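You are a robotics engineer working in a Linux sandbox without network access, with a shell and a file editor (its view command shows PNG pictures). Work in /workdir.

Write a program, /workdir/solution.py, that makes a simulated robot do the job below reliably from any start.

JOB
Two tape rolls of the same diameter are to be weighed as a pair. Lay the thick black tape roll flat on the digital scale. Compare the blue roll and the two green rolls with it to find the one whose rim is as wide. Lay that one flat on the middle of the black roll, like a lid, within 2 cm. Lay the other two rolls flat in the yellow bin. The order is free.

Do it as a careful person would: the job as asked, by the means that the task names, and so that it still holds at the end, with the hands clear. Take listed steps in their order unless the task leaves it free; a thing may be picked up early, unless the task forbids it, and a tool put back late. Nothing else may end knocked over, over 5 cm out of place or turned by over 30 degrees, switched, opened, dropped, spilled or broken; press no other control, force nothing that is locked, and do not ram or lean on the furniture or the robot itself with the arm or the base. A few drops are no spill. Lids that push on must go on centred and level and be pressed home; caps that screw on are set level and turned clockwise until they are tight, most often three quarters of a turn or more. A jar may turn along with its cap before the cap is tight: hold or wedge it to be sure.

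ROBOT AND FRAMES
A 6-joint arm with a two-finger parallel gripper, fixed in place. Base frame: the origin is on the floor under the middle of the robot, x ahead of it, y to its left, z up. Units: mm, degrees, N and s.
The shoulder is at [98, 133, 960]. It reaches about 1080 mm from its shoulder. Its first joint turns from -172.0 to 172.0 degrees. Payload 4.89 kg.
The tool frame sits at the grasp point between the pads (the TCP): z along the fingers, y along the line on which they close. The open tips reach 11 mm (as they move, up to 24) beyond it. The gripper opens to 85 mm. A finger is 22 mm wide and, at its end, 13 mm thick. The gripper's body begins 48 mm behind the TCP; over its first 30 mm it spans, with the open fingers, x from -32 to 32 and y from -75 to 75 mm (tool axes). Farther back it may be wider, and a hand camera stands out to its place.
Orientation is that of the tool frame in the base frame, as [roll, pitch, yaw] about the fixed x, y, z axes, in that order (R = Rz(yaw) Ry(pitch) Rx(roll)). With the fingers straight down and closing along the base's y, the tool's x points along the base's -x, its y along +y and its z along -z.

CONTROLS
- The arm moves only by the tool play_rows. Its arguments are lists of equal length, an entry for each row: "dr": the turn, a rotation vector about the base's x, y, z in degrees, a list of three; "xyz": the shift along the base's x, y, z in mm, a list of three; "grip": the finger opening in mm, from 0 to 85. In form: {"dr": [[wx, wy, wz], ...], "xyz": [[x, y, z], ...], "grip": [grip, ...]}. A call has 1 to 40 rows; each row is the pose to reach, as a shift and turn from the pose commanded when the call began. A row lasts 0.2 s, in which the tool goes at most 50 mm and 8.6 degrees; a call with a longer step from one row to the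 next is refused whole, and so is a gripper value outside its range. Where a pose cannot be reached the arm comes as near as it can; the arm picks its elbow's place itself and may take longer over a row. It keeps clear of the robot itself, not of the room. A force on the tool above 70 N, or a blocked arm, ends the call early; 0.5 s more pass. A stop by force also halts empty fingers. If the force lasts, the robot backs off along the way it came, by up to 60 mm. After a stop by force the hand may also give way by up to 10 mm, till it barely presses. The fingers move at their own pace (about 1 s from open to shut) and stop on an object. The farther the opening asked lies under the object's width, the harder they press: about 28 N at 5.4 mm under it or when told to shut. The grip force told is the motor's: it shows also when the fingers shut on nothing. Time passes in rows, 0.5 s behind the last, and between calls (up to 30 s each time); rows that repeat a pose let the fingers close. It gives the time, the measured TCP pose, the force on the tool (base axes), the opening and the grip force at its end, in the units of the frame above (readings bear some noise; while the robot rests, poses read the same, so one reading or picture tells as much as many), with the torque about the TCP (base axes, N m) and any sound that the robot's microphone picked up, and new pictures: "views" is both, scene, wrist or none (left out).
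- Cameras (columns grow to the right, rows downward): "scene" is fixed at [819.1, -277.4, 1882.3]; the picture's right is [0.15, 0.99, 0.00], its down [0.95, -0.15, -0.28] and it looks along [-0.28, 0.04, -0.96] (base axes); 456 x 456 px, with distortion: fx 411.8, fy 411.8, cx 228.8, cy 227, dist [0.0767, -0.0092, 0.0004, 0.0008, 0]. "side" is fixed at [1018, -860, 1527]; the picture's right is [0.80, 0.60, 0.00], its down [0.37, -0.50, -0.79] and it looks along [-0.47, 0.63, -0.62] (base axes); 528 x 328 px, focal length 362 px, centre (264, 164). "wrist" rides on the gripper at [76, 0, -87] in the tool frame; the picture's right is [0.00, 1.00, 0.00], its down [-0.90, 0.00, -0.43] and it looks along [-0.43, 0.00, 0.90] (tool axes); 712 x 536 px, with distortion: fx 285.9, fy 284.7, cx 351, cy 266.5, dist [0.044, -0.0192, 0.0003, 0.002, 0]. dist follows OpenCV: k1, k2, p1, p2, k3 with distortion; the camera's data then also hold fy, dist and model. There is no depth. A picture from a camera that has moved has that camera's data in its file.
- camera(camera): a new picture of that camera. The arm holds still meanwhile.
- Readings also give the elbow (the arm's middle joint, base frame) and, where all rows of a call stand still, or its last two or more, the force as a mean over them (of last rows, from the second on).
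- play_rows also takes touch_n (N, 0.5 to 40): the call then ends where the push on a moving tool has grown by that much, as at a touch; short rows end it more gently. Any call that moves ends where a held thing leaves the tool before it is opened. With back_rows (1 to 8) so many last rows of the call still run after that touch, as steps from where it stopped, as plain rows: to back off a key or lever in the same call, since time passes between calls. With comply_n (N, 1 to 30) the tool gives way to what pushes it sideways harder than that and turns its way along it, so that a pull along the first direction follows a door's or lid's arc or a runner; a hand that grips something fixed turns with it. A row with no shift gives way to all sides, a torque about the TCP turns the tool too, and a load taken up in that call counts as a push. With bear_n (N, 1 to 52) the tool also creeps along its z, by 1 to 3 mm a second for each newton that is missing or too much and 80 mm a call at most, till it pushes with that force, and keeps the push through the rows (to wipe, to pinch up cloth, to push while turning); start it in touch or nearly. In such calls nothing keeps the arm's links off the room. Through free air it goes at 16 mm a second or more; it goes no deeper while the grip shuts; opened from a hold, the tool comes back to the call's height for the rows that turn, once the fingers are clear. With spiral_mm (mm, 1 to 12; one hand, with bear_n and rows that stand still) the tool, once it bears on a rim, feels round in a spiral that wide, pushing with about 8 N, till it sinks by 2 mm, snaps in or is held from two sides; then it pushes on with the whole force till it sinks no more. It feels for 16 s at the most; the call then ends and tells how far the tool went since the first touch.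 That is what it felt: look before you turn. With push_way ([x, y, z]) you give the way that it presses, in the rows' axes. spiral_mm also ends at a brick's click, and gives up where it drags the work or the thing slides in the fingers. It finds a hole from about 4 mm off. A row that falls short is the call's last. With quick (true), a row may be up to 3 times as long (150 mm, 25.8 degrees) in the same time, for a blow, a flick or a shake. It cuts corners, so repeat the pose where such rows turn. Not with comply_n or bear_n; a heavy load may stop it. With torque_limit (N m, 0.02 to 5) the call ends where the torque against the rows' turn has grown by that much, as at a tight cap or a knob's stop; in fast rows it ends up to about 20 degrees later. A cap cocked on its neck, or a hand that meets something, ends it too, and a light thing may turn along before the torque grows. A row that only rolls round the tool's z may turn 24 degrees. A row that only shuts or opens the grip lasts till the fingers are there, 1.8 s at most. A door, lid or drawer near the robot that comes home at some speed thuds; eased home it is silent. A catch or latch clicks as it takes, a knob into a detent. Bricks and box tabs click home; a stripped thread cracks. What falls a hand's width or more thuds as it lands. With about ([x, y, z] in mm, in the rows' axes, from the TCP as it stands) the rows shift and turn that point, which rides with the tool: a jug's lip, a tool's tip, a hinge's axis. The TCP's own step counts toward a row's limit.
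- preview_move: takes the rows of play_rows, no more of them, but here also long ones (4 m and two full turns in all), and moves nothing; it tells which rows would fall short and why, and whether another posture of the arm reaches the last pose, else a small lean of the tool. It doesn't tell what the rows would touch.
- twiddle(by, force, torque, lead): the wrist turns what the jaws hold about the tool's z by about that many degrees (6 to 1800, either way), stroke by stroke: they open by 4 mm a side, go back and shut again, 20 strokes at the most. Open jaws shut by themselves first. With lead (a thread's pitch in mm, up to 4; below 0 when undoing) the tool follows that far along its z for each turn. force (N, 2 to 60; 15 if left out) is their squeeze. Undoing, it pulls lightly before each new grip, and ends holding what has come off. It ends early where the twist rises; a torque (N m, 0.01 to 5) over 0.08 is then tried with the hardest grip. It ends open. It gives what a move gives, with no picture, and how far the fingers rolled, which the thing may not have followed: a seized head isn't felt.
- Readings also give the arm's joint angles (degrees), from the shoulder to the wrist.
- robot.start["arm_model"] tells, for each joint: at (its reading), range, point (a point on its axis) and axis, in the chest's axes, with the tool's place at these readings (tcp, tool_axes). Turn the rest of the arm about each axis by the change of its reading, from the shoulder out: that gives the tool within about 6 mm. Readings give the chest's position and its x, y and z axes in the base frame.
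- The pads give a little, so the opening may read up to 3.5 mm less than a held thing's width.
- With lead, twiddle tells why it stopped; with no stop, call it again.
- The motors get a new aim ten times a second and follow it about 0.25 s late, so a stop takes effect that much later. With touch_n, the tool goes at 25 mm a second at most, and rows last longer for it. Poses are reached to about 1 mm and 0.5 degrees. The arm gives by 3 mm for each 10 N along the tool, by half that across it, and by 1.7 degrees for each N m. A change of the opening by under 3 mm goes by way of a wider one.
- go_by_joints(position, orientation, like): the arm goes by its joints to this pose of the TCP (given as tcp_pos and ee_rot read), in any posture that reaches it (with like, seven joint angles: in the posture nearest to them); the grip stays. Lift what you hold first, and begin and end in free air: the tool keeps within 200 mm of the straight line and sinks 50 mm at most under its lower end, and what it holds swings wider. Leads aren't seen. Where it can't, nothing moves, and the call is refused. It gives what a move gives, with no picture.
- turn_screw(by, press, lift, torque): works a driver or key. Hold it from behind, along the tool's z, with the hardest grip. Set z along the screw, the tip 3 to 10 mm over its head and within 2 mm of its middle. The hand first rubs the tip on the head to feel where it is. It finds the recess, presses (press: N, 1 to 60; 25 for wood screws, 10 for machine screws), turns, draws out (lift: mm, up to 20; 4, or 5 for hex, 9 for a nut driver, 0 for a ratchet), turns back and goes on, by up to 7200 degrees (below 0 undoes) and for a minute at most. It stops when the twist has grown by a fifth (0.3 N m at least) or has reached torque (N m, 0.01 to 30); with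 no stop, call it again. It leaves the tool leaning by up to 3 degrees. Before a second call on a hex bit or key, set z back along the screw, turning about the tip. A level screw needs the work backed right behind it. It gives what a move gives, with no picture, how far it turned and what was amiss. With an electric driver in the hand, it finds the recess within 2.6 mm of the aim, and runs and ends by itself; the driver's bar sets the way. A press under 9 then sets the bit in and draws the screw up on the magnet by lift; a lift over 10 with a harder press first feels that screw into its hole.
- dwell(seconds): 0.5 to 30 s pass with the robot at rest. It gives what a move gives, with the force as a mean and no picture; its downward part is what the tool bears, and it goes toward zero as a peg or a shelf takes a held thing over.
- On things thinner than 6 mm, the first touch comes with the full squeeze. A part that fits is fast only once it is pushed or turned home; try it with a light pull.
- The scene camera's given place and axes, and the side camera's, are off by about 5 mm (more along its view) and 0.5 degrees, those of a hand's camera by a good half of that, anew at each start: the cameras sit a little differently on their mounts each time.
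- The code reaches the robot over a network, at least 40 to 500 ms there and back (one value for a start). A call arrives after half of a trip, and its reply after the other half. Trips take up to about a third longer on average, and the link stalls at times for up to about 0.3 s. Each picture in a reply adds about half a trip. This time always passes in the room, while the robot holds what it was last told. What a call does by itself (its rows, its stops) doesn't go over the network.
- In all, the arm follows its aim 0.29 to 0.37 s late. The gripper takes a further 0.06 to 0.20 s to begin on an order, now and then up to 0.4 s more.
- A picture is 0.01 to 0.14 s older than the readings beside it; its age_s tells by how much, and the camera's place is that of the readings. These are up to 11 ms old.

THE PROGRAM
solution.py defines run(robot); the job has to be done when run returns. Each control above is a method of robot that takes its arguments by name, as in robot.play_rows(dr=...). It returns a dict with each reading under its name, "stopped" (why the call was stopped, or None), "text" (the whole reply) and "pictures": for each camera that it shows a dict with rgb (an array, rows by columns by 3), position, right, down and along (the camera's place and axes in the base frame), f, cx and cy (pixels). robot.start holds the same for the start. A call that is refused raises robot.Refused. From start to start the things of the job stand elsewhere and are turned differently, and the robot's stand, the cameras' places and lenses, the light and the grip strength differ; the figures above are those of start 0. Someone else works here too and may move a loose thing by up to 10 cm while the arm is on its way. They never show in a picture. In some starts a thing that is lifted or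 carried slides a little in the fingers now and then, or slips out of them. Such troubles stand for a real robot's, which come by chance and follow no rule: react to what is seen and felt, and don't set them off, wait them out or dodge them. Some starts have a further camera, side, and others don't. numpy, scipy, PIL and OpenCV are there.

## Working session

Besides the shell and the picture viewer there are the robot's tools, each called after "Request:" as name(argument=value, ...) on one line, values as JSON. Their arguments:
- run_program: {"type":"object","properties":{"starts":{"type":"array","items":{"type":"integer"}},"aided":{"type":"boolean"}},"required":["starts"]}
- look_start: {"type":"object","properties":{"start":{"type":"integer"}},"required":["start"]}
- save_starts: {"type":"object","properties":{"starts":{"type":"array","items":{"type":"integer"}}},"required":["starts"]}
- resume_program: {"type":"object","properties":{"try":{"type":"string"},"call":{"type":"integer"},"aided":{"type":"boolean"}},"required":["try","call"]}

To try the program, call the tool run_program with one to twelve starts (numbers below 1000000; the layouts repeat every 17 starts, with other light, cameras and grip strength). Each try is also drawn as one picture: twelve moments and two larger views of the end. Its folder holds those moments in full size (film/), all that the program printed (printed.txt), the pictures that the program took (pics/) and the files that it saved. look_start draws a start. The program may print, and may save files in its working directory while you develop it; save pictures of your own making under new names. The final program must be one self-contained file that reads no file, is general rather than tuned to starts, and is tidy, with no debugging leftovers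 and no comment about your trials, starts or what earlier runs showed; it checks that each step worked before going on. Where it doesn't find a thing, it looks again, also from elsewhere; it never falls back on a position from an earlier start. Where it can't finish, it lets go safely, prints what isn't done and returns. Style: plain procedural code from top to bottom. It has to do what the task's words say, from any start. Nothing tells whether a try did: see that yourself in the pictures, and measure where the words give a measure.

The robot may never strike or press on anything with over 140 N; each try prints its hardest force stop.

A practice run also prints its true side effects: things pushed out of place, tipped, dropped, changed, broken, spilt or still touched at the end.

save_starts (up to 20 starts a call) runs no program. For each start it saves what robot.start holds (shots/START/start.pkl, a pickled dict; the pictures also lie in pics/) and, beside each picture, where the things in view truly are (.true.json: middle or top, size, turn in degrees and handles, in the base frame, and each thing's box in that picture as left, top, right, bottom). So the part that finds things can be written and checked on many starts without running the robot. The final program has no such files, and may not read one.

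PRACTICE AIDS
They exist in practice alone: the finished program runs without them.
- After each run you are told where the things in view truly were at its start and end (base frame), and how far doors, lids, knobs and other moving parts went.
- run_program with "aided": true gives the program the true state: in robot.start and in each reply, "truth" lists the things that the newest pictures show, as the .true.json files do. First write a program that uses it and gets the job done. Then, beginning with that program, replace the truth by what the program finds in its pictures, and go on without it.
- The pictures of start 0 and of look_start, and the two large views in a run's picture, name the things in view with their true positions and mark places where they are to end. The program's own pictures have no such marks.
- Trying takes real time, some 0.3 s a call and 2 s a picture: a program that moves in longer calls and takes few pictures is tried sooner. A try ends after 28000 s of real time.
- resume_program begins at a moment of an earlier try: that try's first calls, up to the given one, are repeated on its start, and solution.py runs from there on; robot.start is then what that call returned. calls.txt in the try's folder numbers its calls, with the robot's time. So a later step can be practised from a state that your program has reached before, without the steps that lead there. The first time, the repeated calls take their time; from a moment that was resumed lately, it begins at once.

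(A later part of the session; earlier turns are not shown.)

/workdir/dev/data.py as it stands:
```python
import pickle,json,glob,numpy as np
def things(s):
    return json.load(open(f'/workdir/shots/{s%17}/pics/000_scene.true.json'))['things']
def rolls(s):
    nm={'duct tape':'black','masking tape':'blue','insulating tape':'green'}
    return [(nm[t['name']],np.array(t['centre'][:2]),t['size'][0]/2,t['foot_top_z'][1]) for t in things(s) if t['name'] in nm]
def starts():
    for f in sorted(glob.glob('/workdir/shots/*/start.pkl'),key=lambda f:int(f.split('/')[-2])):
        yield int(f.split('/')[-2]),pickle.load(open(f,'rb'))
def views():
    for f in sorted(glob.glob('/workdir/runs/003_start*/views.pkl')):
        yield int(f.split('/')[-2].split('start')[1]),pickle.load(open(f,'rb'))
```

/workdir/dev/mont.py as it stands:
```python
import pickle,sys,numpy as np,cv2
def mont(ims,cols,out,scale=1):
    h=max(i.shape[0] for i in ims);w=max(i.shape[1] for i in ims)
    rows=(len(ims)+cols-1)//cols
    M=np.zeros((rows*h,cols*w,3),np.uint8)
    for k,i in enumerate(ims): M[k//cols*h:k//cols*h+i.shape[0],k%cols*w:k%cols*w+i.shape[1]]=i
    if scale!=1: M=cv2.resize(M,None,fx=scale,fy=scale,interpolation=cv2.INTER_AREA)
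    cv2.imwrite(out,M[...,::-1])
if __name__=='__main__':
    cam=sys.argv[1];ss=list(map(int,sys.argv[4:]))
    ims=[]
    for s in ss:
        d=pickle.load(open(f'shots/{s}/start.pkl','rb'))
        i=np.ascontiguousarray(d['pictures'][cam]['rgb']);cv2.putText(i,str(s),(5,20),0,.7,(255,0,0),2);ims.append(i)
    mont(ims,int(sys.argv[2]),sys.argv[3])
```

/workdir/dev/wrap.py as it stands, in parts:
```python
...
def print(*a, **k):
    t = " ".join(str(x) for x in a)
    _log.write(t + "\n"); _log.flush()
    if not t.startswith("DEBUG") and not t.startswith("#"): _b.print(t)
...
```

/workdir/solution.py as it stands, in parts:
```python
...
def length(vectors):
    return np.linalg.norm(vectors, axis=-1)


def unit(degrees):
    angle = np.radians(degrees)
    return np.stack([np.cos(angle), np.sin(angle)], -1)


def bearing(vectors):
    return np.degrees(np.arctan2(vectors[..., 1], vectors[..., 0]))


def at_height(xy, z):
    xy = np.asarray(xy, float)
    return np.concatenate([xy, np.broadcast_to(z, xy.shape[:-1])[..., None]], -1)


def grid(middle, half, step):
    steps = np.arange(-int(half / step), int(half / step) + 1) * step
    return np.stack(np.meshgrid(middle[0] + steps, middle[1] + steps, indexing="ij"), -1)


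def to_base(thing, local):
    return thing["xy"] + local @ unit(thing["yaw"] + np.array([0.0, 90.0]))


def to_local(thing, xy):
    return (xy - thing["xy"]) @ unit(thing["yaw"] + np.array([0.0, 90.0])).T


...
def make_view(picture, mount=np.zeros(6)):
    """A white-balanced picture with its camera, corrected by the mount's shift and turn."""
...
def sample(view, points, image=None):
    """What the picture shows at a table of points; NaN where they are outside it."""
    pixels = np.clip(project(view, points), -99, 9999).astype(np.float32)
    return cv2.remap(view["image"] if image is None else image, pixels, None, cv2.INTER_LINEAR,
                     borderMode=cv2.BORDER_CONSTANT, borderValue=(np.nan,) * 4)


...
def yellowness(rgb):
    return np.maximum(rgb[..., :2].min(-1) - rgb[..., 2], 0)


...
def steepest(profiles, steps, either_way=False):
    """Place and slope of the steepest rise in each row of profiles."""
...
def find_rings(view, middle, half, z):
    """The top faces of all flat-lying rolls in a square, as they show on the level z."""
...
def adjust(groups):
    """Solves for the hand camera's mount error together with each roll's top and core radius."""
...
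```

```bash
cd /workdir && cat runs/004_start0/log.txt | cut -c1-330; ls runs/004_start0 runs/004_start0/pics; cat shots/0/pics/000_scene.true.json | python3 -c "
import json,sys
d=json.load(sys.stdin)
for t in d['things']: print(t)
print([k for k in d])"
```

```text
# 1 t6 18 rows g85  [714.7, -238.0, 1153.2] w 85.1 F [-0.6, -0.2, -0.5] M [0.05, 0.01, 0.01]  
# 2 camera {'camera': 'wrist'}
#   truth [('duct', [508.0, -224.0, 874.0], 0), ('digi', [416.0, -373.0, 868.0], None), ('mask', [680.0, 24.0, 862.0], 0), ('insu', [805.0, -208.0, 859.0], 0), ('done', [591.0, -527.0, 854.0], None), ('insu', [865.0, -427.0, 859.0], 0)]
# 3 t12 20 rows g85  [671.1, -210.8, 1152.2] w 85.1 F [-0.1, -0.1, 0.1] M [0.0, -0.04, 0.03]  
# 4 camera {'camera': 'wrist'}
#   truth [('duct', [508.0, -224.0, 874.0], 0), ('digi', [416.0, -373.0, 868.0], None), ('mask', [680.0, 24.0, 862.0], 0), ('insu', [805.0, -208.0, 859.0], 0), ('done', [591.0, -527.0, 854.0], None), ('insu', [865.0, -427.0, 859.0], 0)]
# 5 t18 21 rows g85  [728.5, -352.9, 1133.0] w 85.1 F [-0.5, -0.4, -0.9] M [0.0, -0.01, 0.01]  
# 6 camera {'camera': 'wrist'}
#   truth [('duct', [508.0, -224.0, 874.0], 0), ('digi', [416.0, -373.0, 868.0], None), ('mask', [680.0, 24.0, 862.0], 0), ('insu', [805.0, -208.0, 859.0], 0), ('done', [591.0, -527.0, 854.0], None), ('insu', [865.0, -427.0, 859.0], 0)]
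# 7 t24 15 rows g85  [746.0, -199.5, 1152.5] w 85.1 F [0.3, 1.6, -0.7] M [0.02, -0.03, -0.03]  
# 8 camera {'camera': 'wrist'}
#   truth [('duct', [508.0, -224.0, 874.0], 0), ('digi', [416.0, -373.0, 868.0], None), ('mask', [680.0, 24.0, 862.0], 0), ('insu', [805.0, -208.0, 859.0], 0), ('done', [591.0, -527.0, 854.0], None), ('insu', [865.0, -427.0, 859.0], 0)]
# 9 t28 10 rows g85  [565.2, -274.6, 1129.1] w 85.1 F [-0.1, -0.4, 0.9] M [0.01, 0.0, 0.04]  
# 10 camera {'camera': 'wrist'}
#   truth [('duct', [508.0, -224.0, 874.0], 0), ('digi', [416.0, -373.0, 868.0], None), ('mask', [680.0, 24.0, 862.0], 0), ('insu', [805.0, -208.0, 859.0], 0), ('done', [591.0, -527.0, 854.0], None), ('insu', [865.0, -427.0, 859.0], 0)]
DEBUG mount [ 1.94 -1.24 -0.66 -0.2   0.19  0.02] [5, 4, 5, 4] 0.23
# 11 t36 14 rows g85  [561.7, -583.6, 1134.3] w 85.1 F [-0.4, 1.2, -0.4] M [-0.01, 0.01, -0.02]  
# 12 camera {'camera': 'wrist'}
#   truth [('duct', [508.0, -224.0, 874.0], 0), ('digi', [416.0, -373.0, 868.0], None), ('mask', [680.0, 24.0, 862.0], 0), ('insu', [805.0, -208.0, 859.0], 0), ('done', [591.0, -527.0, 854.0], None), ('insu', [865.0, -427.0, 859.0], 0)]
# 13 t39 6 rows g85  [507.8, -516.6, 1130.7] w 85.1 F [0.1, 0.0, 0.0] M [0.03, -0.04, 0.01]  
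# 14 camera {'camera': 'wrist'}
#   truth [('duct', [508.0, -224.0, 874.0], 0), ('digi', [416.0, -373.0, 868.0], None), ('mask', [680.0, 24.0, 862.0], 0), ('insu', [805.0, -208.0, 859.0], 0), ('done', [591.0, -527.0, 854.0], None), ('insu', [865.0, -427.0, 859.0], 0)]
# 15 t49 11 rows g85  [315.4, -356.6, 1124.8] w 85.1 F [-0.7, -0.4, -0.6] M [-0.02, -0.01, 0.0]  
# 16 camera {'camera': 'wrist'}
#   truth [('duct', [508.0, -224.0, 874.0], 0), ('digi', [416.0, -373.0, 868.0], None), ('mask', [680.0, 24.0, 862.0], 0), ('insu', [805.0, -208.0, 859.0], 0), ('done', [591.0, -527.0, 854.0], None), ('insu', [865.0, -427.0, 859.0], 0)]
# 17 t52 6 rows g85  [370.8, -423.6, 1131.6] w 85.1 F [0.3, 0.4, -0.1] M [0.01, -0.02, -0.02]  
# 18 camera {'camera': 'wrist'}
#   truth [('duct', [508.0, -224.0, 874.0], 0), ('digi', [416.0, -373.0, 868.0], None), ('mask', [680.0, 24.0, 862.0], 0), ('insu', [805.0, -208.0, 859.0], 0), ('done', [591.0, -527.0, 854.0], None), ('insu', [865.0, -427.0, 859.0], 0)]
DEBUG 844.4475713301333 [('black', array([ 508.8, -223.2,  897.8]), np.float64(57.2), np.float64(53.3)), ('blue', array([679.5,  24.6, 875.2]), np.float64(55.6), np.float64(30.7)), ('green', array([ 805.1, -206.4,  868.6]), np.float64(30.7), np.float64(24.1)), ('green', array([ 865.6, -426.1,  868.4]), np.float64(30.6), np.float
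# 19 t57 16 rows g85  [673.8, -195.8, 1067.0] w 85.1 F [-0.6, 0.0, 0.7] M [-0.02, -0.01, -0.01]  
# 20 camera {'camera': 'wrist'}
#   truth [('duct', [508.0, -224.0, 874.0], 0), ('digi', [416.0, -373.0, 868.0], None), ('mask', [680.0, 24.0, 862.0], 0), ('insu', [805.0, -208.0, 859.0], 0), ('done', [591.0, -527.0, 854.0], None), ('insu', [865.0, -427.0, 859.0], 0)]
# 21 t60 8 rows g85  [764.6, -318.9, 1070.7] w 85.1 F [0.3, -0.6, 0.1] M [0.0, -0.01, -0.02]  
# 22 camera {'camera': 'wrist'}
#   truth [('duct', [508.0, -224.0, 874.0], 0), ('digi', [416.0, -373.0, 868.0], None), ('mask', [680.0, 24.0, 862.0], 0), ('insu', [805.0, -208.0, 859.0], 0), ('done', [591.0, -527.0, 854.0], None), ('insu', [865.0, -427.0, 859.0], 0)]
# 23 t64 8 rows g85  [789.3, -154.2, 1087.7] w 85.1 F [-0.1, -0.4, 0.9] M [-0.01, -0.01, -0.01]  
# 24 camera {'camera': 'wrist'}
#   truth [('duct', [508.0, -224.0, 874.0], 0), ('digi', [416.0, -373.0, 868.0], None), ('mask', [680.0, 24.0, 862.0], 0), ('insu', [805.0, -208.0, 859.0], 0), ('done', [591.0, -527.0, 854.0], None), ('insu', [865.0, -427.0, 859.0], 0)]
DEBUG grip green lean 14 yaw 250.0 room 11.2
# 25 t72 25 rows g79  [797.7, -179.5, 1046.1] w 79.4 F [-0.4, -0.4, -0.1] M [-0.04, -0.01, 0.0]  
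# 26 t78 25 rows g79  [805.3, -205.3, 1003.9] w 79.4 F [0.9, -0.1, 0.6] M [0.03, 0.01, 0.01]  
# 27 t82 8 rows g79 touch [806.1, -204.2, 923.7] w 79.4 F [-0.2, -1.6, 0.0] M [0.0, -0.01, 0.0]  
# 28 camera {'camera': 'wrist'}
#   truth [('duct', [508.0, -224.0, 874.0], 0), ('digi', [416.0, -373.0, 868.0], None), ('mask', [680.0, 24.0, 862.0], 0), ('insu', [805.0, -208.0, 859.0], 0), ('done', [591.0, -527.0, 854.0], None), ('insu', [865.0, -427.0, 859.0], 0)]
DEBUG hover [array([ 0.4,  0.4, -0.5])]
# 29 t86 13 rows g79 touch [805.9, -205.0, 867.8] w 79.4 F [1.2, 0.5, 0.9] M [0.0, 0.02, -0.03]  
DEBUG at grip [ 0.1 -0.3 -0.2]
# 30 t89 3 rows g0  [806.0, -204.9, 870.8] w 61.2 F [-1.6, -0.2, 6.8] M [0.05, 0.08, -0.02]  
DEBUG width 61.2 61.495369122216694
# 31 t91 9 rows g0  [805.4, -204.5, 1000.8] w 61.2 F [-0.4, -0.8, -0.4] M [0.03, -0.01, 0.01]  
# 32 camera {'camera': 'wrist'}
#   truth [('duct', [508.0, -224.0, 874.0], 0), ('digi', [416.0, -373.0, 868.0], None), ('mask', [680.0, 24.0, 862.0], 0), ('insu', [804.0, -207.0, 989.0], 0), ('done', [591.0, -527.0, 854.0], None), ('insu', [865.0, -427.0, 859.0], 0)]
DEBUG bin [-27.  27.] yaw 225 room 11.5 pair 11.5
# 33 t108 23 rows g0  [600.7, -471.8, 1003.7] w 0.2 F [0.1, -0.2, 0.5] M [0.07, -0.01, 0.0] stopped in row 18: the held thing left the tool; the commanded pose is now the measured one ['heard: thud', 'stopped in row 18: the held thing left the tool; the commanded pose is now the measured one']
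lution.py", line 843, in run
    lay_down(arm, roll, *plan_in_bin(arm, world, arm["hold"], inside, not inside))
    ~~~~~~~~^^^^^^^^^^^^^^^^^^^^^^^^^^^^^^^^^^^^^^^^^^^^^^^^^^^^^^^^^^^^^^^^^^^^^^
  File "solution.py", line 819, in lay_down
    travel(arm, tcp, yaw, lean)
    ~~~~~~^^^^^^^^^^^^^^^^^^^^^
  File "solution.py", line 469, in travel
    move(arm, at_height(tcp[:2], max(tcp[2], z)), yaw, lean)
    ~~~~^^^^^^^^^^^^^^^^^^^^^^^^^^^^^^^^^^^^^^^^^^^^^^^^^^^^
  File "solution.py", line 454, in move
    raise Setback("a move was stopped: " + reply["stopped"])
<run_path>.Setback: a move was stopped: stopped in row 18: the held thing left the tool; the commanded pose is now the measured one

DEBUG real 155 cpu 31
runs/004_start0:
calls.txt
film
film.png
log.txt
pics
printed.txt
solution.py

runs/004_start0/pics:
000_scene.json
000_scene.png
000_side.json
000_side.png
000_wrist.json
000_wrist.png
003_wrist.json
003_wrist.png
006_wrist.json
006_wrist.png
009_wrist.json
009_wrist.png
012_wrist.json
012_wrist.png
014_wrist.json
014_wrist.png
017_wrist.json
017_wrist.png
019_wrist.json
019_wrist.png
022_wrist.json
022_wrist.png
024_wrist.json
024_wrist.png
027_wrist.json
027_wrist.png
029_wrist.json
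029_wrist.png
032_wrist.json
032_wrist.png
038_wrist.json
038_wrist.png
043_wrist.json
043_wrist.png
{'name': 'duct tape', 'centre': [508.0, -224.0, 874.0], 'size': [115.0, 115.0, 48.0], 'yaw': 28.0, 'tilt': 0, 'foot_top_z': [850.0, 898.0], 'box': [207, 198, 253, 246]}
{'name': 'digital scale pan', 'top': [416.0, -373.0, 868.0], 'size': [146.0, 140.0], 'yaw': -135.0}
{'name': 'masking tape', 'centre': [680.0, 24.0, 862.0], 'size': [112.0, 112.0, 25.0], 'yaw': -33.0, 'tilt': 0, 'foot_top_z': [850.0, 875.0], 'box': [314, 251, 362, 298]}
{'name': 'insulating tape', 'centre': [805.0, -208.0, 859.0], 'size': [62.0, 62.0, 19.0], 'yaw': -162.0, 'tilt': 0, 'foot_top_z': [850.0, 869.0], 'box': [242, 326, 268, 354]}
{'name': 'done bin', 'top': [591.0, -527.0, 854.0], 'size': [142.0, 227.0], 'yaw': 45.0}
{'name': 'insulating tape', 'centre': [865.0, -427.0, 859.0], 'size': [62.0, 62.0, 19.0], 'yaw': -127.0, 'tilt': 0, 'foot_top_z': [850.0, 869.0], 'box': [152, 368, 180, 398]}
['time_s', 'things']
```

```bash
cd /workdir && cat runs/004_start0/calls.txt | head -30; cat runs/004_start0/pics/017_wrist.json; python3 -c "
import cv2,numpy as np
a=cv2.imread('runs/004_start0/pics/017_wrist.png');b=cv2.imread('runs/004_start0/pics/019_wrist.png')
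cv2.imwrite('dev/m1.png',cv2.resize(np.hstack([a,b]),None,fx=1.3,fy=1.3,interpolation=cv2.INTER_CUBIC))"
```

```text
1 5.8 s play_rows
2 6.2 s camera
3 12.1 s play_rows
4 12.4 s camera
5 18.4 s play_rows
6 18.7 s camera
7 23.6 s play_rows
8 23.9 s camera
9 27.8 s play_rows
10 28.1 s camera
11 36.1 s play_rows
12 36.4 s camera
13 38.8 s play_rows
14 39.1 s camera
15 49.0 s play_rows
16 49.3 s camera
17 51.7 s play_rows
18 52.0 s camera
19 57.4 s play_rows
20 57.7 s camera
21 60.5 s play_rows
22 60.9 s camera
23 63.7 s play_rows
24 64.0 s camera
25 71.8 s play_rows
26 77.9 s play_rows
27 82.1 s play_rows
28 82.4 s camera
29 86.4 s play_rows
30 88.6 s play_rows
{"position": [626.9, -560.1, 1227.8], "right": [0.3403, -0.9403, -0.0025], "down": [-0.8806, -0.3196, 0.3499], "along": [-0.3298, -0.1169, -0.9368], "f": 285.9, "cx": 351.0, "cy": 266.5, "fy": 284.7, "dist": [0.044, -0.0192, 0.0003, 0.002, 0], "model": "radial", "age_s": 0.104}
```

View /workdir/dev/m1.png

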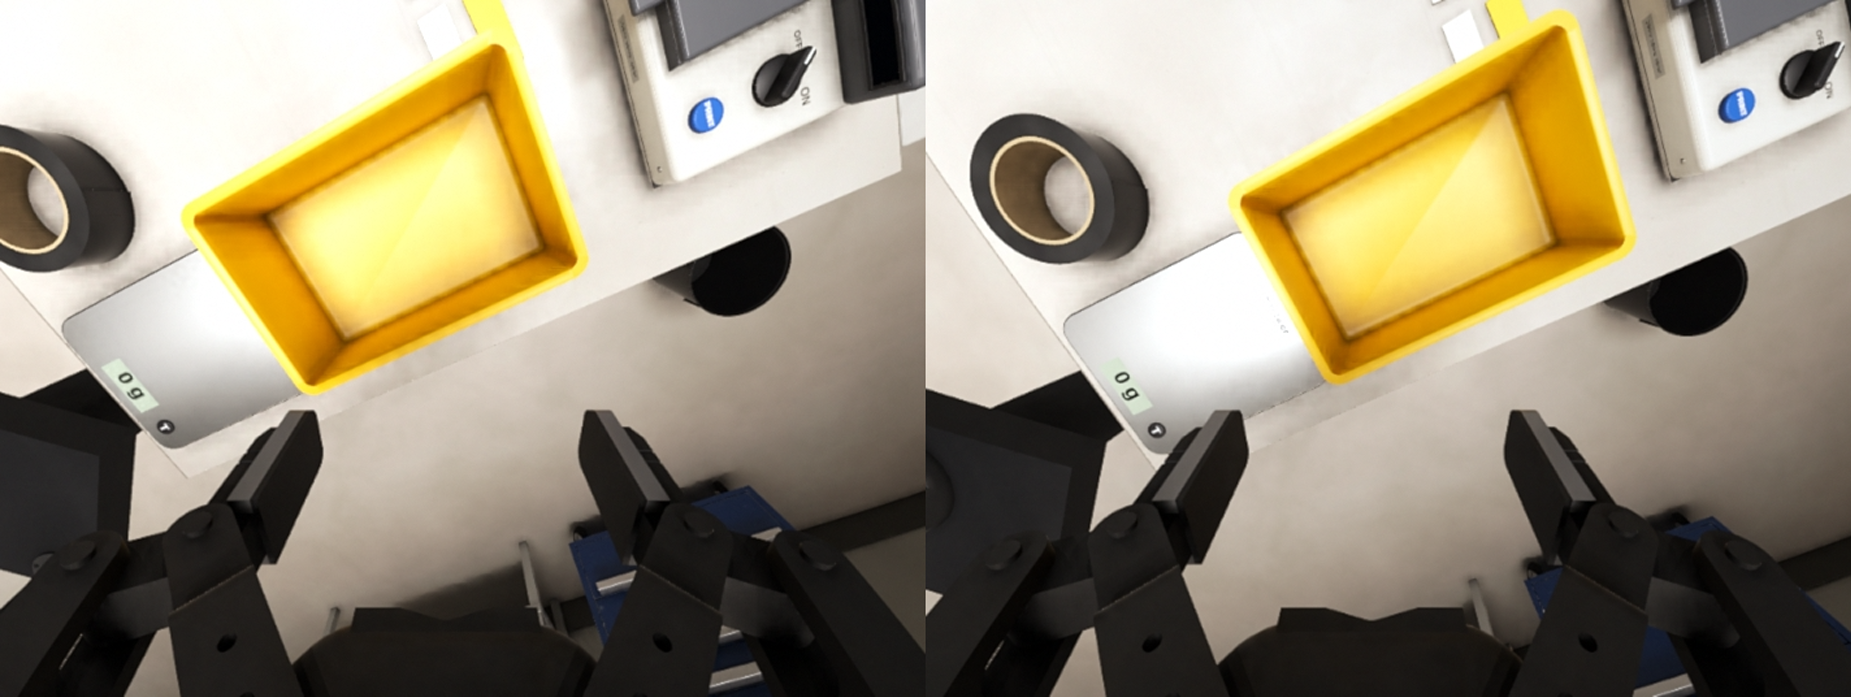

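```bash
cd /workdir && cat > dev/pic.py <<'E'
import json,cv2,numpy as np,sys,glob,os
sys.path.insert(0,'/workdir')
def load(run,n,cam='wrist'):
    p=json.load(open(f'/workdir/runs/{run}/pics/{n:03d}_{cam}.json'))
    p={k:(np.array(v) if isinstance(v,list) else v) for k,v in p.items()}
    p['rgb']=cv2.imread(f'/workdir/runs/{run}/pics/{n:03d}_{cam}.png')[...,::-1].copy()
    return p
def nums(run,cam='wrist'):
    return sorted(int(os.path.basename(f)[:3]) for f in glob.glob(f'/workdir/runs/{run}/pics/*_{cam}.png'))
E
cat > dev/t5.py <<'E'
import sys;sys.path.insert(0,'dev')
from pic import *
import solution as S, itertools
mount=np.array([1.94,-1.24,-0.66,-0.2,0.19,0.02])
thing={'xy':np.array([591,-527.]),'yaw':45.}
for n in nums('004_start0'):
    v=S.make_view(load('004_start0',n),mount)
    out=[]
    for axis,sign in itertools.product((0,1),(-1,1)):
        nrm=np.eye(2)[axis]*sign; half=np.array([75,117.5])
        pl=nrm*half+np.abs(nrm[::-1])*(half-22)*np.linspace(-1,1,20)[:,None]
        steps=np.linspace(-12,12,49)
        rgb=S.sample(v,S.at_height(S.to_base(thing,pl[:,None]+nrm*steps[:,None]),960.))
        off,sl=S.steepest(-S.yellowness(rgb),steps)
        g=sl>0.025
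        eye=S.to_local(thing,v['eye'][:2])@nrm
        out.append('%6.1f(%5.0f)'%(np.median(off[g])+half[axis],eye) if g.sum()>10 else '      -      ')
    print(n,out, v['eye'][2].round())
E
python3 dev/t5.py 2>&1 | grep -v Warn
```

```text
0 ['      -      ', '      -      ', '      -      ', '      -      '] 1279.0
3 ['      -      ', '      -      ', '      -      ', '      -      '] 1240.0
6 ['      -      ', '  81.7(  238)', '      -      ', ' 122.6(  232)'] 1239.0
9 ['      -      ', '  81.1(  258)', '      -      ', '      -      '] 1241.0
12 ['      -      ', '  83.4(  412)', ' 120.9(  -88)', ' 122.1(   88)'] 1240.0
14 ['      -      ', '  80.6(  191)', '      -      ', '      -      '] 1241.0
17 ['  78.0(   -2)', '  75.1(    2)', ' 118.2(   51)', ' 115.6(  -51)'] 1228.0
19 ['  78.0(   -4)', '  79.6(    4)', ' 120.5(  -38)', ' 119.2(   38)'] 1230.0
22 ['  77.5(   19)', '      -      ', '      -      ', ' 123.1(  288)'] 1224.0
24 ['  77.7(   19)', '      -      ', '      -      ', ' 122.0(  197)'] 1225.0
27 ['      -      ', '      -      ', '      -      ', '      -      '] 1175.0
29 ['      -      ', '      -      ', '      -      ', '      -      '] 1175.0
32 ['      -      ', '      -      ', ' 121.4(  -88)', '      -      '] 1175.0
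38 ['      -      ', '      -      ', '      -      ', '      -      '] 1027.0
43 ['      -      ', '      -      ', '      -      ', '      -      '] 1103.0
```

```bash
cd /workdir && cat > dev/t6.py <<'E'
import sys;sys.path.insert(0,'dev')
from pic import *
from mont import mont
import solution as S, itertools
mount=np.array([1.94,-1.24,-0.66,-0.2,0.19,0.02])
thing={'xy':np.array([591,-527.]),'yaw':45.}
ims=[]
for n in (17,19,22):
    p=load('004_start0',n)
    v=S.make_view(p,mount)
    g=S.grid((0,0),140,0.5)
    rgb=S.sample(v,S.at_height(S.to_base(thing,g),960.),p['rgb'].astype(np.float32))
    im=np.nan_to_num(rgb).astype(np.uint8).copy()
    for h,c in (((75,117.5),(255,0,0)),((71,113.5),(0,0,255)),((79,121.5),(0,160,0))):
        for a in (-1,1):
            for t in np.arange(-100,101,20):
                if abs(t)<h[1]: cv2.circle(im,(int(280+2*t),int(280+2*a*h[0])),1,c,-1)
                if abs(t)<h[0]: cv2.circle(im,(int(280+2*a*h[1]),int(280+2*t)),1,c,-1)
    ims.append(im[90:470])
mont(ims,2,'dev/m1.png',1.6)
E
python3 dev/t6.py 2>&1 | grep -v Warn
```

```text
(no output)
```

View /workdir/dev/m1.png

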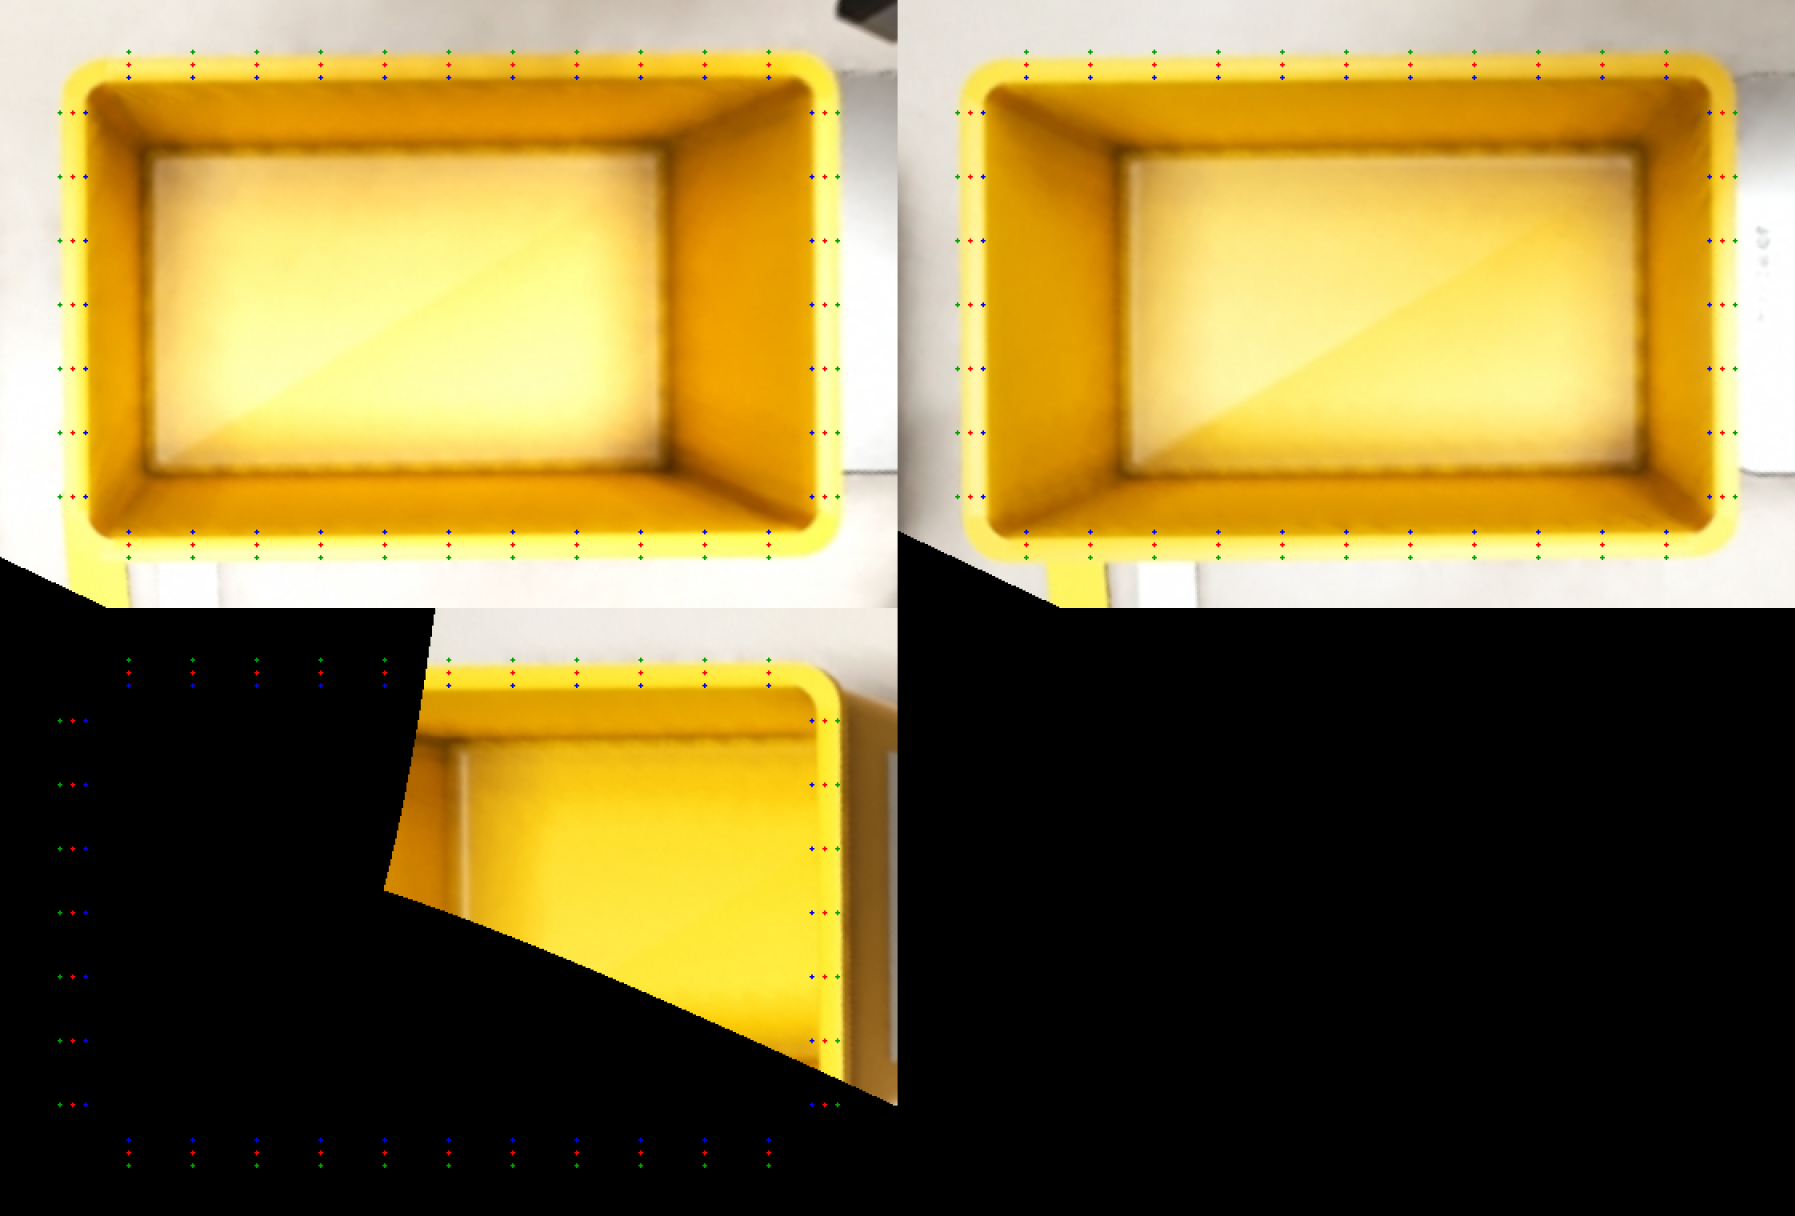

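```bash
cd /workdir && cat > dev/t7.py <<'E'
import sys;sys.path.insert(0,'dev')
from pic import *
from data import *
import solution as S, itertools, warnings
warnings.simplefilter('ignore')
def foot(view,top,rim):
    toward=view['eye'][:2]-top[:2]
    if S.length(toward)<rim+100: return np.nan
    spokes=S.unit(S.bearing(toward)+np.linspace(-30,30,13))
    steps=np.linspace(8,70,63)
    pts=S.at_height(np.broadcast_to((top[:2]+rim*spokes)[:,None],(13,63,2)),top[2]-steps)
    rgb=S.sample(view,pts)
    d,sl=S.steepest(np.minimum(rgb[...,0],0.8),steps)
    return top[2]-np.median(d[sl>0.02]) if (sl>0.02).sum()>6 else np.nan
sets=[(s,v) for s,v in views()]
for s,pv in sets:
    pics=[p for p in pv if isinstance(p,dict)] if isinstance(pv,list) else pv
    print(s,type(pv),len(pv), type(pv[0]) if isinstance(pv,list) else list(pv))
    break
for s,pv in sets:
    pics=[p if 'rgb' in p else p['wrist'] for p in pv]
    vs=[S.make_view(p) for p in pics]
    rs=rolls(s); mid=np.mean([r[1] for r in rs],0)
    rings=[r for v in vs for r in S.find_rings(v,mid,400,875.) if r['cover']>0.6]
    groups=[[r for r in rings if r['colour']==c and S.length(r['point'][:2]-xy)<45] for c,xy,_,_ in rs]
    mount,tops,mis=S.adjust(groups)
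    vs=[S.make_view(p,mount) for p in pics]
    allf=[]
    for g,t in zip(groups,tops):
        rim=t[3]*np.nanmedian([r['rim']/r['core'] for r in g])
        f=np.array([foot(v,t[:3],rim) for v in vs]); f=f[~np.isnan(f)]
        print(s,g[0]['colour'],t[2].round(1),rim.round(1),f.round(1)); allf+=list(f)
    print('   bench',np.median(allf).round(1))
    b=[t for t in things(s) if t['name']=='done bin'][0]
    thing={'xy':np.array(b['top'][:2]),'yaw':b['yaw']}
    for v in vs:
        out=[]
        for axis,sign in itertools.product((0,1),(-1,1)):
            nrm=np.eye(2)[axis]*sign; half=np.array([71,113.5])
            pl=nrm*half+np.abs(nrm[::-1])*(half-22)*np.linspace(-1,1,20)[:,None]
            steps=np.linspace(-16,16,65)
            rgb=S.sample(v,S.at_height(S.to_base(thing,pl[:,None]+nrm*steps[:,None]),960.))
            off,sl=S.steepest(rgb[...,1],steps)
            off2,sl2=S.steepest(-np.minimum(S.yellowness(rgb),0.3),steps)
            g=sl>0.015; g2=sl2>0.015
            eye=S.to_local(thing,v['eye'][:2])@nrm
            out.append('%6.1f %6.1f(%5.0f)'%(np.median(off[g])+half[axis],np.median(off2[g2])+half[axis],eye) if g.sum()>10 else '         -          ')
        if any('(' in o for o in out): print('     ',' '.join(out))
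E
python3 dev/t7.py 2>&1 | tail -90
```

```text
1 <class 'list'> 11 <class 'dict'>
Traceback (most recent call last):
  File "/workdir/dev/t7.py", line 21, in <module>
    pics=[p if 'rgb' in p else p['wrist'] for p in pv]
                               ~^^^^^^^^^
KeyError: 'wrist'
```

```bash
cd /workdir && python3 -c "
import sys;sys.path.insert(0,'dev')
from data import *
for s,pv in views():
    print([list(p) for p in pv[:3]]);break
"; sed -n 1,25p dev/t4.py
```

```text
[['stopped', 'text', 'clock', 'tcp_pos', 'ee_rot', 'wrist_force', 'moment', 'grip_width', 'grasp_force', 'joint angles', 'elbow', 'chest position', 'chest axes', 'truth', 'pictures', 'arm_model'], ['stopped', 'text', 'clock', 'tcp_pos', 'ee_rot', 'wrist_force', 'mean force', 'moment', 'grip_width', 'grasp_force', 'joint angles', 'elbow', "joints allow a turn about the tool's z of", 'chest position', 'chest axes', 'truth', 'pictures'], ['stopped', 'text', 'clock', 'tcp_pos', 'ee_rot', 'wrist_force', 'mean force', 'moment', 'grip_width', 'grasp_force', 'joint angles', 'elbow', "joints allow a turn about the tool's z of", 'chest position', 'chest axes', 'truth', 'pictures']]
import sys,time;sys.path.insert(0,'dev')
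from data import *
import warnings; warnings.simplefilter('ignore')
exec(open('src/a_head.py').read()+open('src/b_pics.py').read())
def ev(v,s,mid,half):
    o=[]
    for name,evd,z,H,isb in (('done bin',bin_evidence,960.,BIN_RIM,1),('digital scale pan',scale_evidence,868.,SCALE_TOP,0)):
        t=[t for t in things(s) if t['name']==name][0]
        t0=time.time();b=search_outline(v,mid,half,z,evd);t0=time.time()-t0
        f=fit_outline([v],b,H,isb)
        def e(b):
            if b is None: return 'None'
            xy=b['xy'] if isb else to_base(b,SCALE_PAN); m=180 if isb else 360
            return f"{length(xy-t['top'][:2]):.0f}/{(b['yaw']-t['yaw']+m/2)%m-m/2:.0f}"
        o.append(f"{b['score']:.2f} {e(b)}>{e(f)}")
    return ' '.join(o)
if __name__=='__main__':
  L=[]
  for s,d in starts():
    v=make_view(d['pictures']['scene']); t=time.time(); L.append(f"{s}: "+ev(v,s,on_level(v['eye'],v['eye']+v['axes'][2],850)[:2],600))
  print(' | '.join(L),time.time()-t)
  for s,o in views():
    print(s,' | '.join(ev(make_view(o[n]['pictures']['wrist']),s,np.array([480.,-500]),330) for n in (2,3,4,5,8,9)))
```

```bash
cd /workdir && sed -i "s/pics=\[p if 'rgb' in p else p\['wrist'\] for p in pv\]/pics=[p['pictures']['wrist'] for p in pv if 'wrist' in p['pictures']]/" dev/t7.py && python3 dev/t7.py 2>&1 | tail -90
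```

```text
1 <class 'list'> 11 <class 'dict'>
1 black 899.2 57.1 [851.1 850.5 850.7 850.4 851.5]
1 blue 876.8 55.4 [851.5 851.5 851.8 852.1 852.  852.3 851.8]
1 green 869.8 30.8 [851.5 850.6 850.7 850.6 850.9 851.  851.7]
1 green 868.8 30.7 [850.7 850.  850.  850.1 850.4 849.7 849.5 851.2 849.9]
   bench 850.8
        70.5   77.7(  -73)   71.9   81.1(   73)          -            112.8  122.7( -306)
               -             70.9    nan( -203)  113.7  125.3(  229)          -          
        71.0   79.7(    9)          -                    -                    -          
               -                    -            112.9  121.5(  108)          -          
11 black 898.0 57.2 [849.1 850.  850.  849.2 849.7 849.  850.  849.4]
11 blue 874.1 55.9 [849.4 848.5 849.1 848.9 849.2 848.8 849.2 849.4]
11 green 868.4 30.8 [848.8 846.4 849.6 815.9 826.  849.  849.  813.3 849.8 810.6]
11 green 868.7 30.9 [849.4 850.5 849.7 849.7 849.9 849.5 849.  849.7 849.9]
   bench 849.2
        69.5   80.1( -431)   72.4    nan(  431)  112.1  121.4( -202)          -          
               -                    -            114.5  127.6(  292)          -          
        71.7   80.7( -154)   70.9   83.7(  154)  114.1  125.7(  184)  113.3  122.5( -184)
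               -             71.2   78.9(  227)          -            113.5  122.3(   -8)
        71.8   80.4(  -54)   70.8   79.1(   54)  113.6  122.0(  113)  113.5  122.5( -113)
               -                    -            114.3    nan(  334)          -          
               -                    -            121.7    nan(  384)          -          
               -                    -            114.0  127.4(  251)          -          
               -                    -            114.0  122.5(   44)          -          
               -                    -            114.7    nan(  280)          -          
12 black 897.7 56.9 [848.6 848.7 849.4 849.  848.3 848.6 849.6 849.7]
12 blue 874.3 55.6 [849.8 849.6 849.5 849.4 849.  849.6 849.9 850.1]
12 green 869.0 30.7 [850.2 849.8 850.1 849.6 849.9]
12 green 868.8 30.7 [850.4 849.9 849.8 849.6 850.2 850.8]
   bench 849.6
               -             71.5   81.2(  277)          -                    -          
        70.7   80.6( -239)   71.0   82.3(  239)          -            113.6  123.0(  172)
               -             71.0   79.8(   69)          -                    -          
               -             73.9   85.2(  157)  113.7  122.8(  -74)  113.8  121.5(   74)
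               -             72.0   79.8(   94)          -                    -          
16 black 898.3 57.1 [850.4 849.9 850.1 849.1 850. ]
16 blue 875.0 55.8 [850.6 850.6 849.9 850.6 849.5 850.3 849.5]
16 green 869.4 30.8 [850.8 850.4 850.7 850.4 849.9 850.3 850.6 850.1]
16 green 869.0 30.9 [850.3 850.5 850.4 850.7 849.2 850.5 849.7]
   bench 850.3
        70.6   79.9( -201)   72.0   75.6(  201)          -            114.6  125.6(  222)
        70.6   79.7( -133)   72.0   83.2(  133)  113.0  122.1( -118)  114.5  123.0(  118)
4 black 897.7 57.3 [849.8 849.7 850.  849.8 850.5 850.4 850.2]
4 blue 875.6 55.4 [850.6 850.5 851.1 850.2 850.1 840.6 851.1 850.6]
4 green 869.2 30.7 [849.8 850.7 849.9 850.2 849.5 850.8 850.2]
4 green 869.2 30.8 [850.3 850.1 850.  850.3 850.1 850.7]
   bench 850.2
        71.3   80.1(   15)   71.0   80.0(  -15)  112.6  123.0( -310)          -          
               -             84.1    nan(  251)          -                    -          
        71.2   80.5( -146)   72.4   83.0(  146)  113.7  123.3( -170)  113.9  122.7(  170)
        71.2   79.8(   32)   71.2   80.3(  -32)          -                    -          
        71.2   79.8(  -81)   71.6   79.8(   81)  113.8  122.9(  -70)  113.6  121.9(   70)
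               -             72.9   80.5(  299)          -                    -          
               -             73.1    nan(  219)          -                    -          
               -             71.3   80.0(    7)          -            128.1  123.2(  164)
               -             85.1   78.8(  242)          -            113.5  122.1(  117)
6 black 898.5 57.2 [850.3 850.3 850.2 849.8 849.8 850.3]
6 blue 876.2 55.8 [851.5 851.3 851.3 851.5 851.7 851.6 851.5 851.2]
6 green 869.2 31.0 [850.3 850.2 850.5 850.5 849.9 850.2 850.9 849.8]
6 green 869.8 30.9 [851.4 850.7 850.9 851.1 851.5 851.2]
   bench 850.8
        72.4    nan(  307)   70.7   80.1( -307)  114.1  123.1(  -69)  114.6  122.2(   69)
               -                    -                    -            114.0    nan(  268)
               -                    -                    -            128.0    nan(  414)
        71.8   83.4(  153)   72.1   81.2( -153)  114.1  123.0( -160)  113.5  122.3(  160)
               -                    -            114.1  123.1(   12)          -          
        70.5   79.5(   49)   72.4   80.6(  -49)  114.3  123.1(  -83)  113.3  121.3(   83)
               -                    -                    -            124.4  127.2(  306)
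        71.5   84.0(  159)          -                    -            114.1    nan(  359)
               -                    -                    -            113.4  126.1(  228)
               -                    -                    -            113.3  121.7(   11)
               -                    -                    -            114.0  127.6(  251)
```

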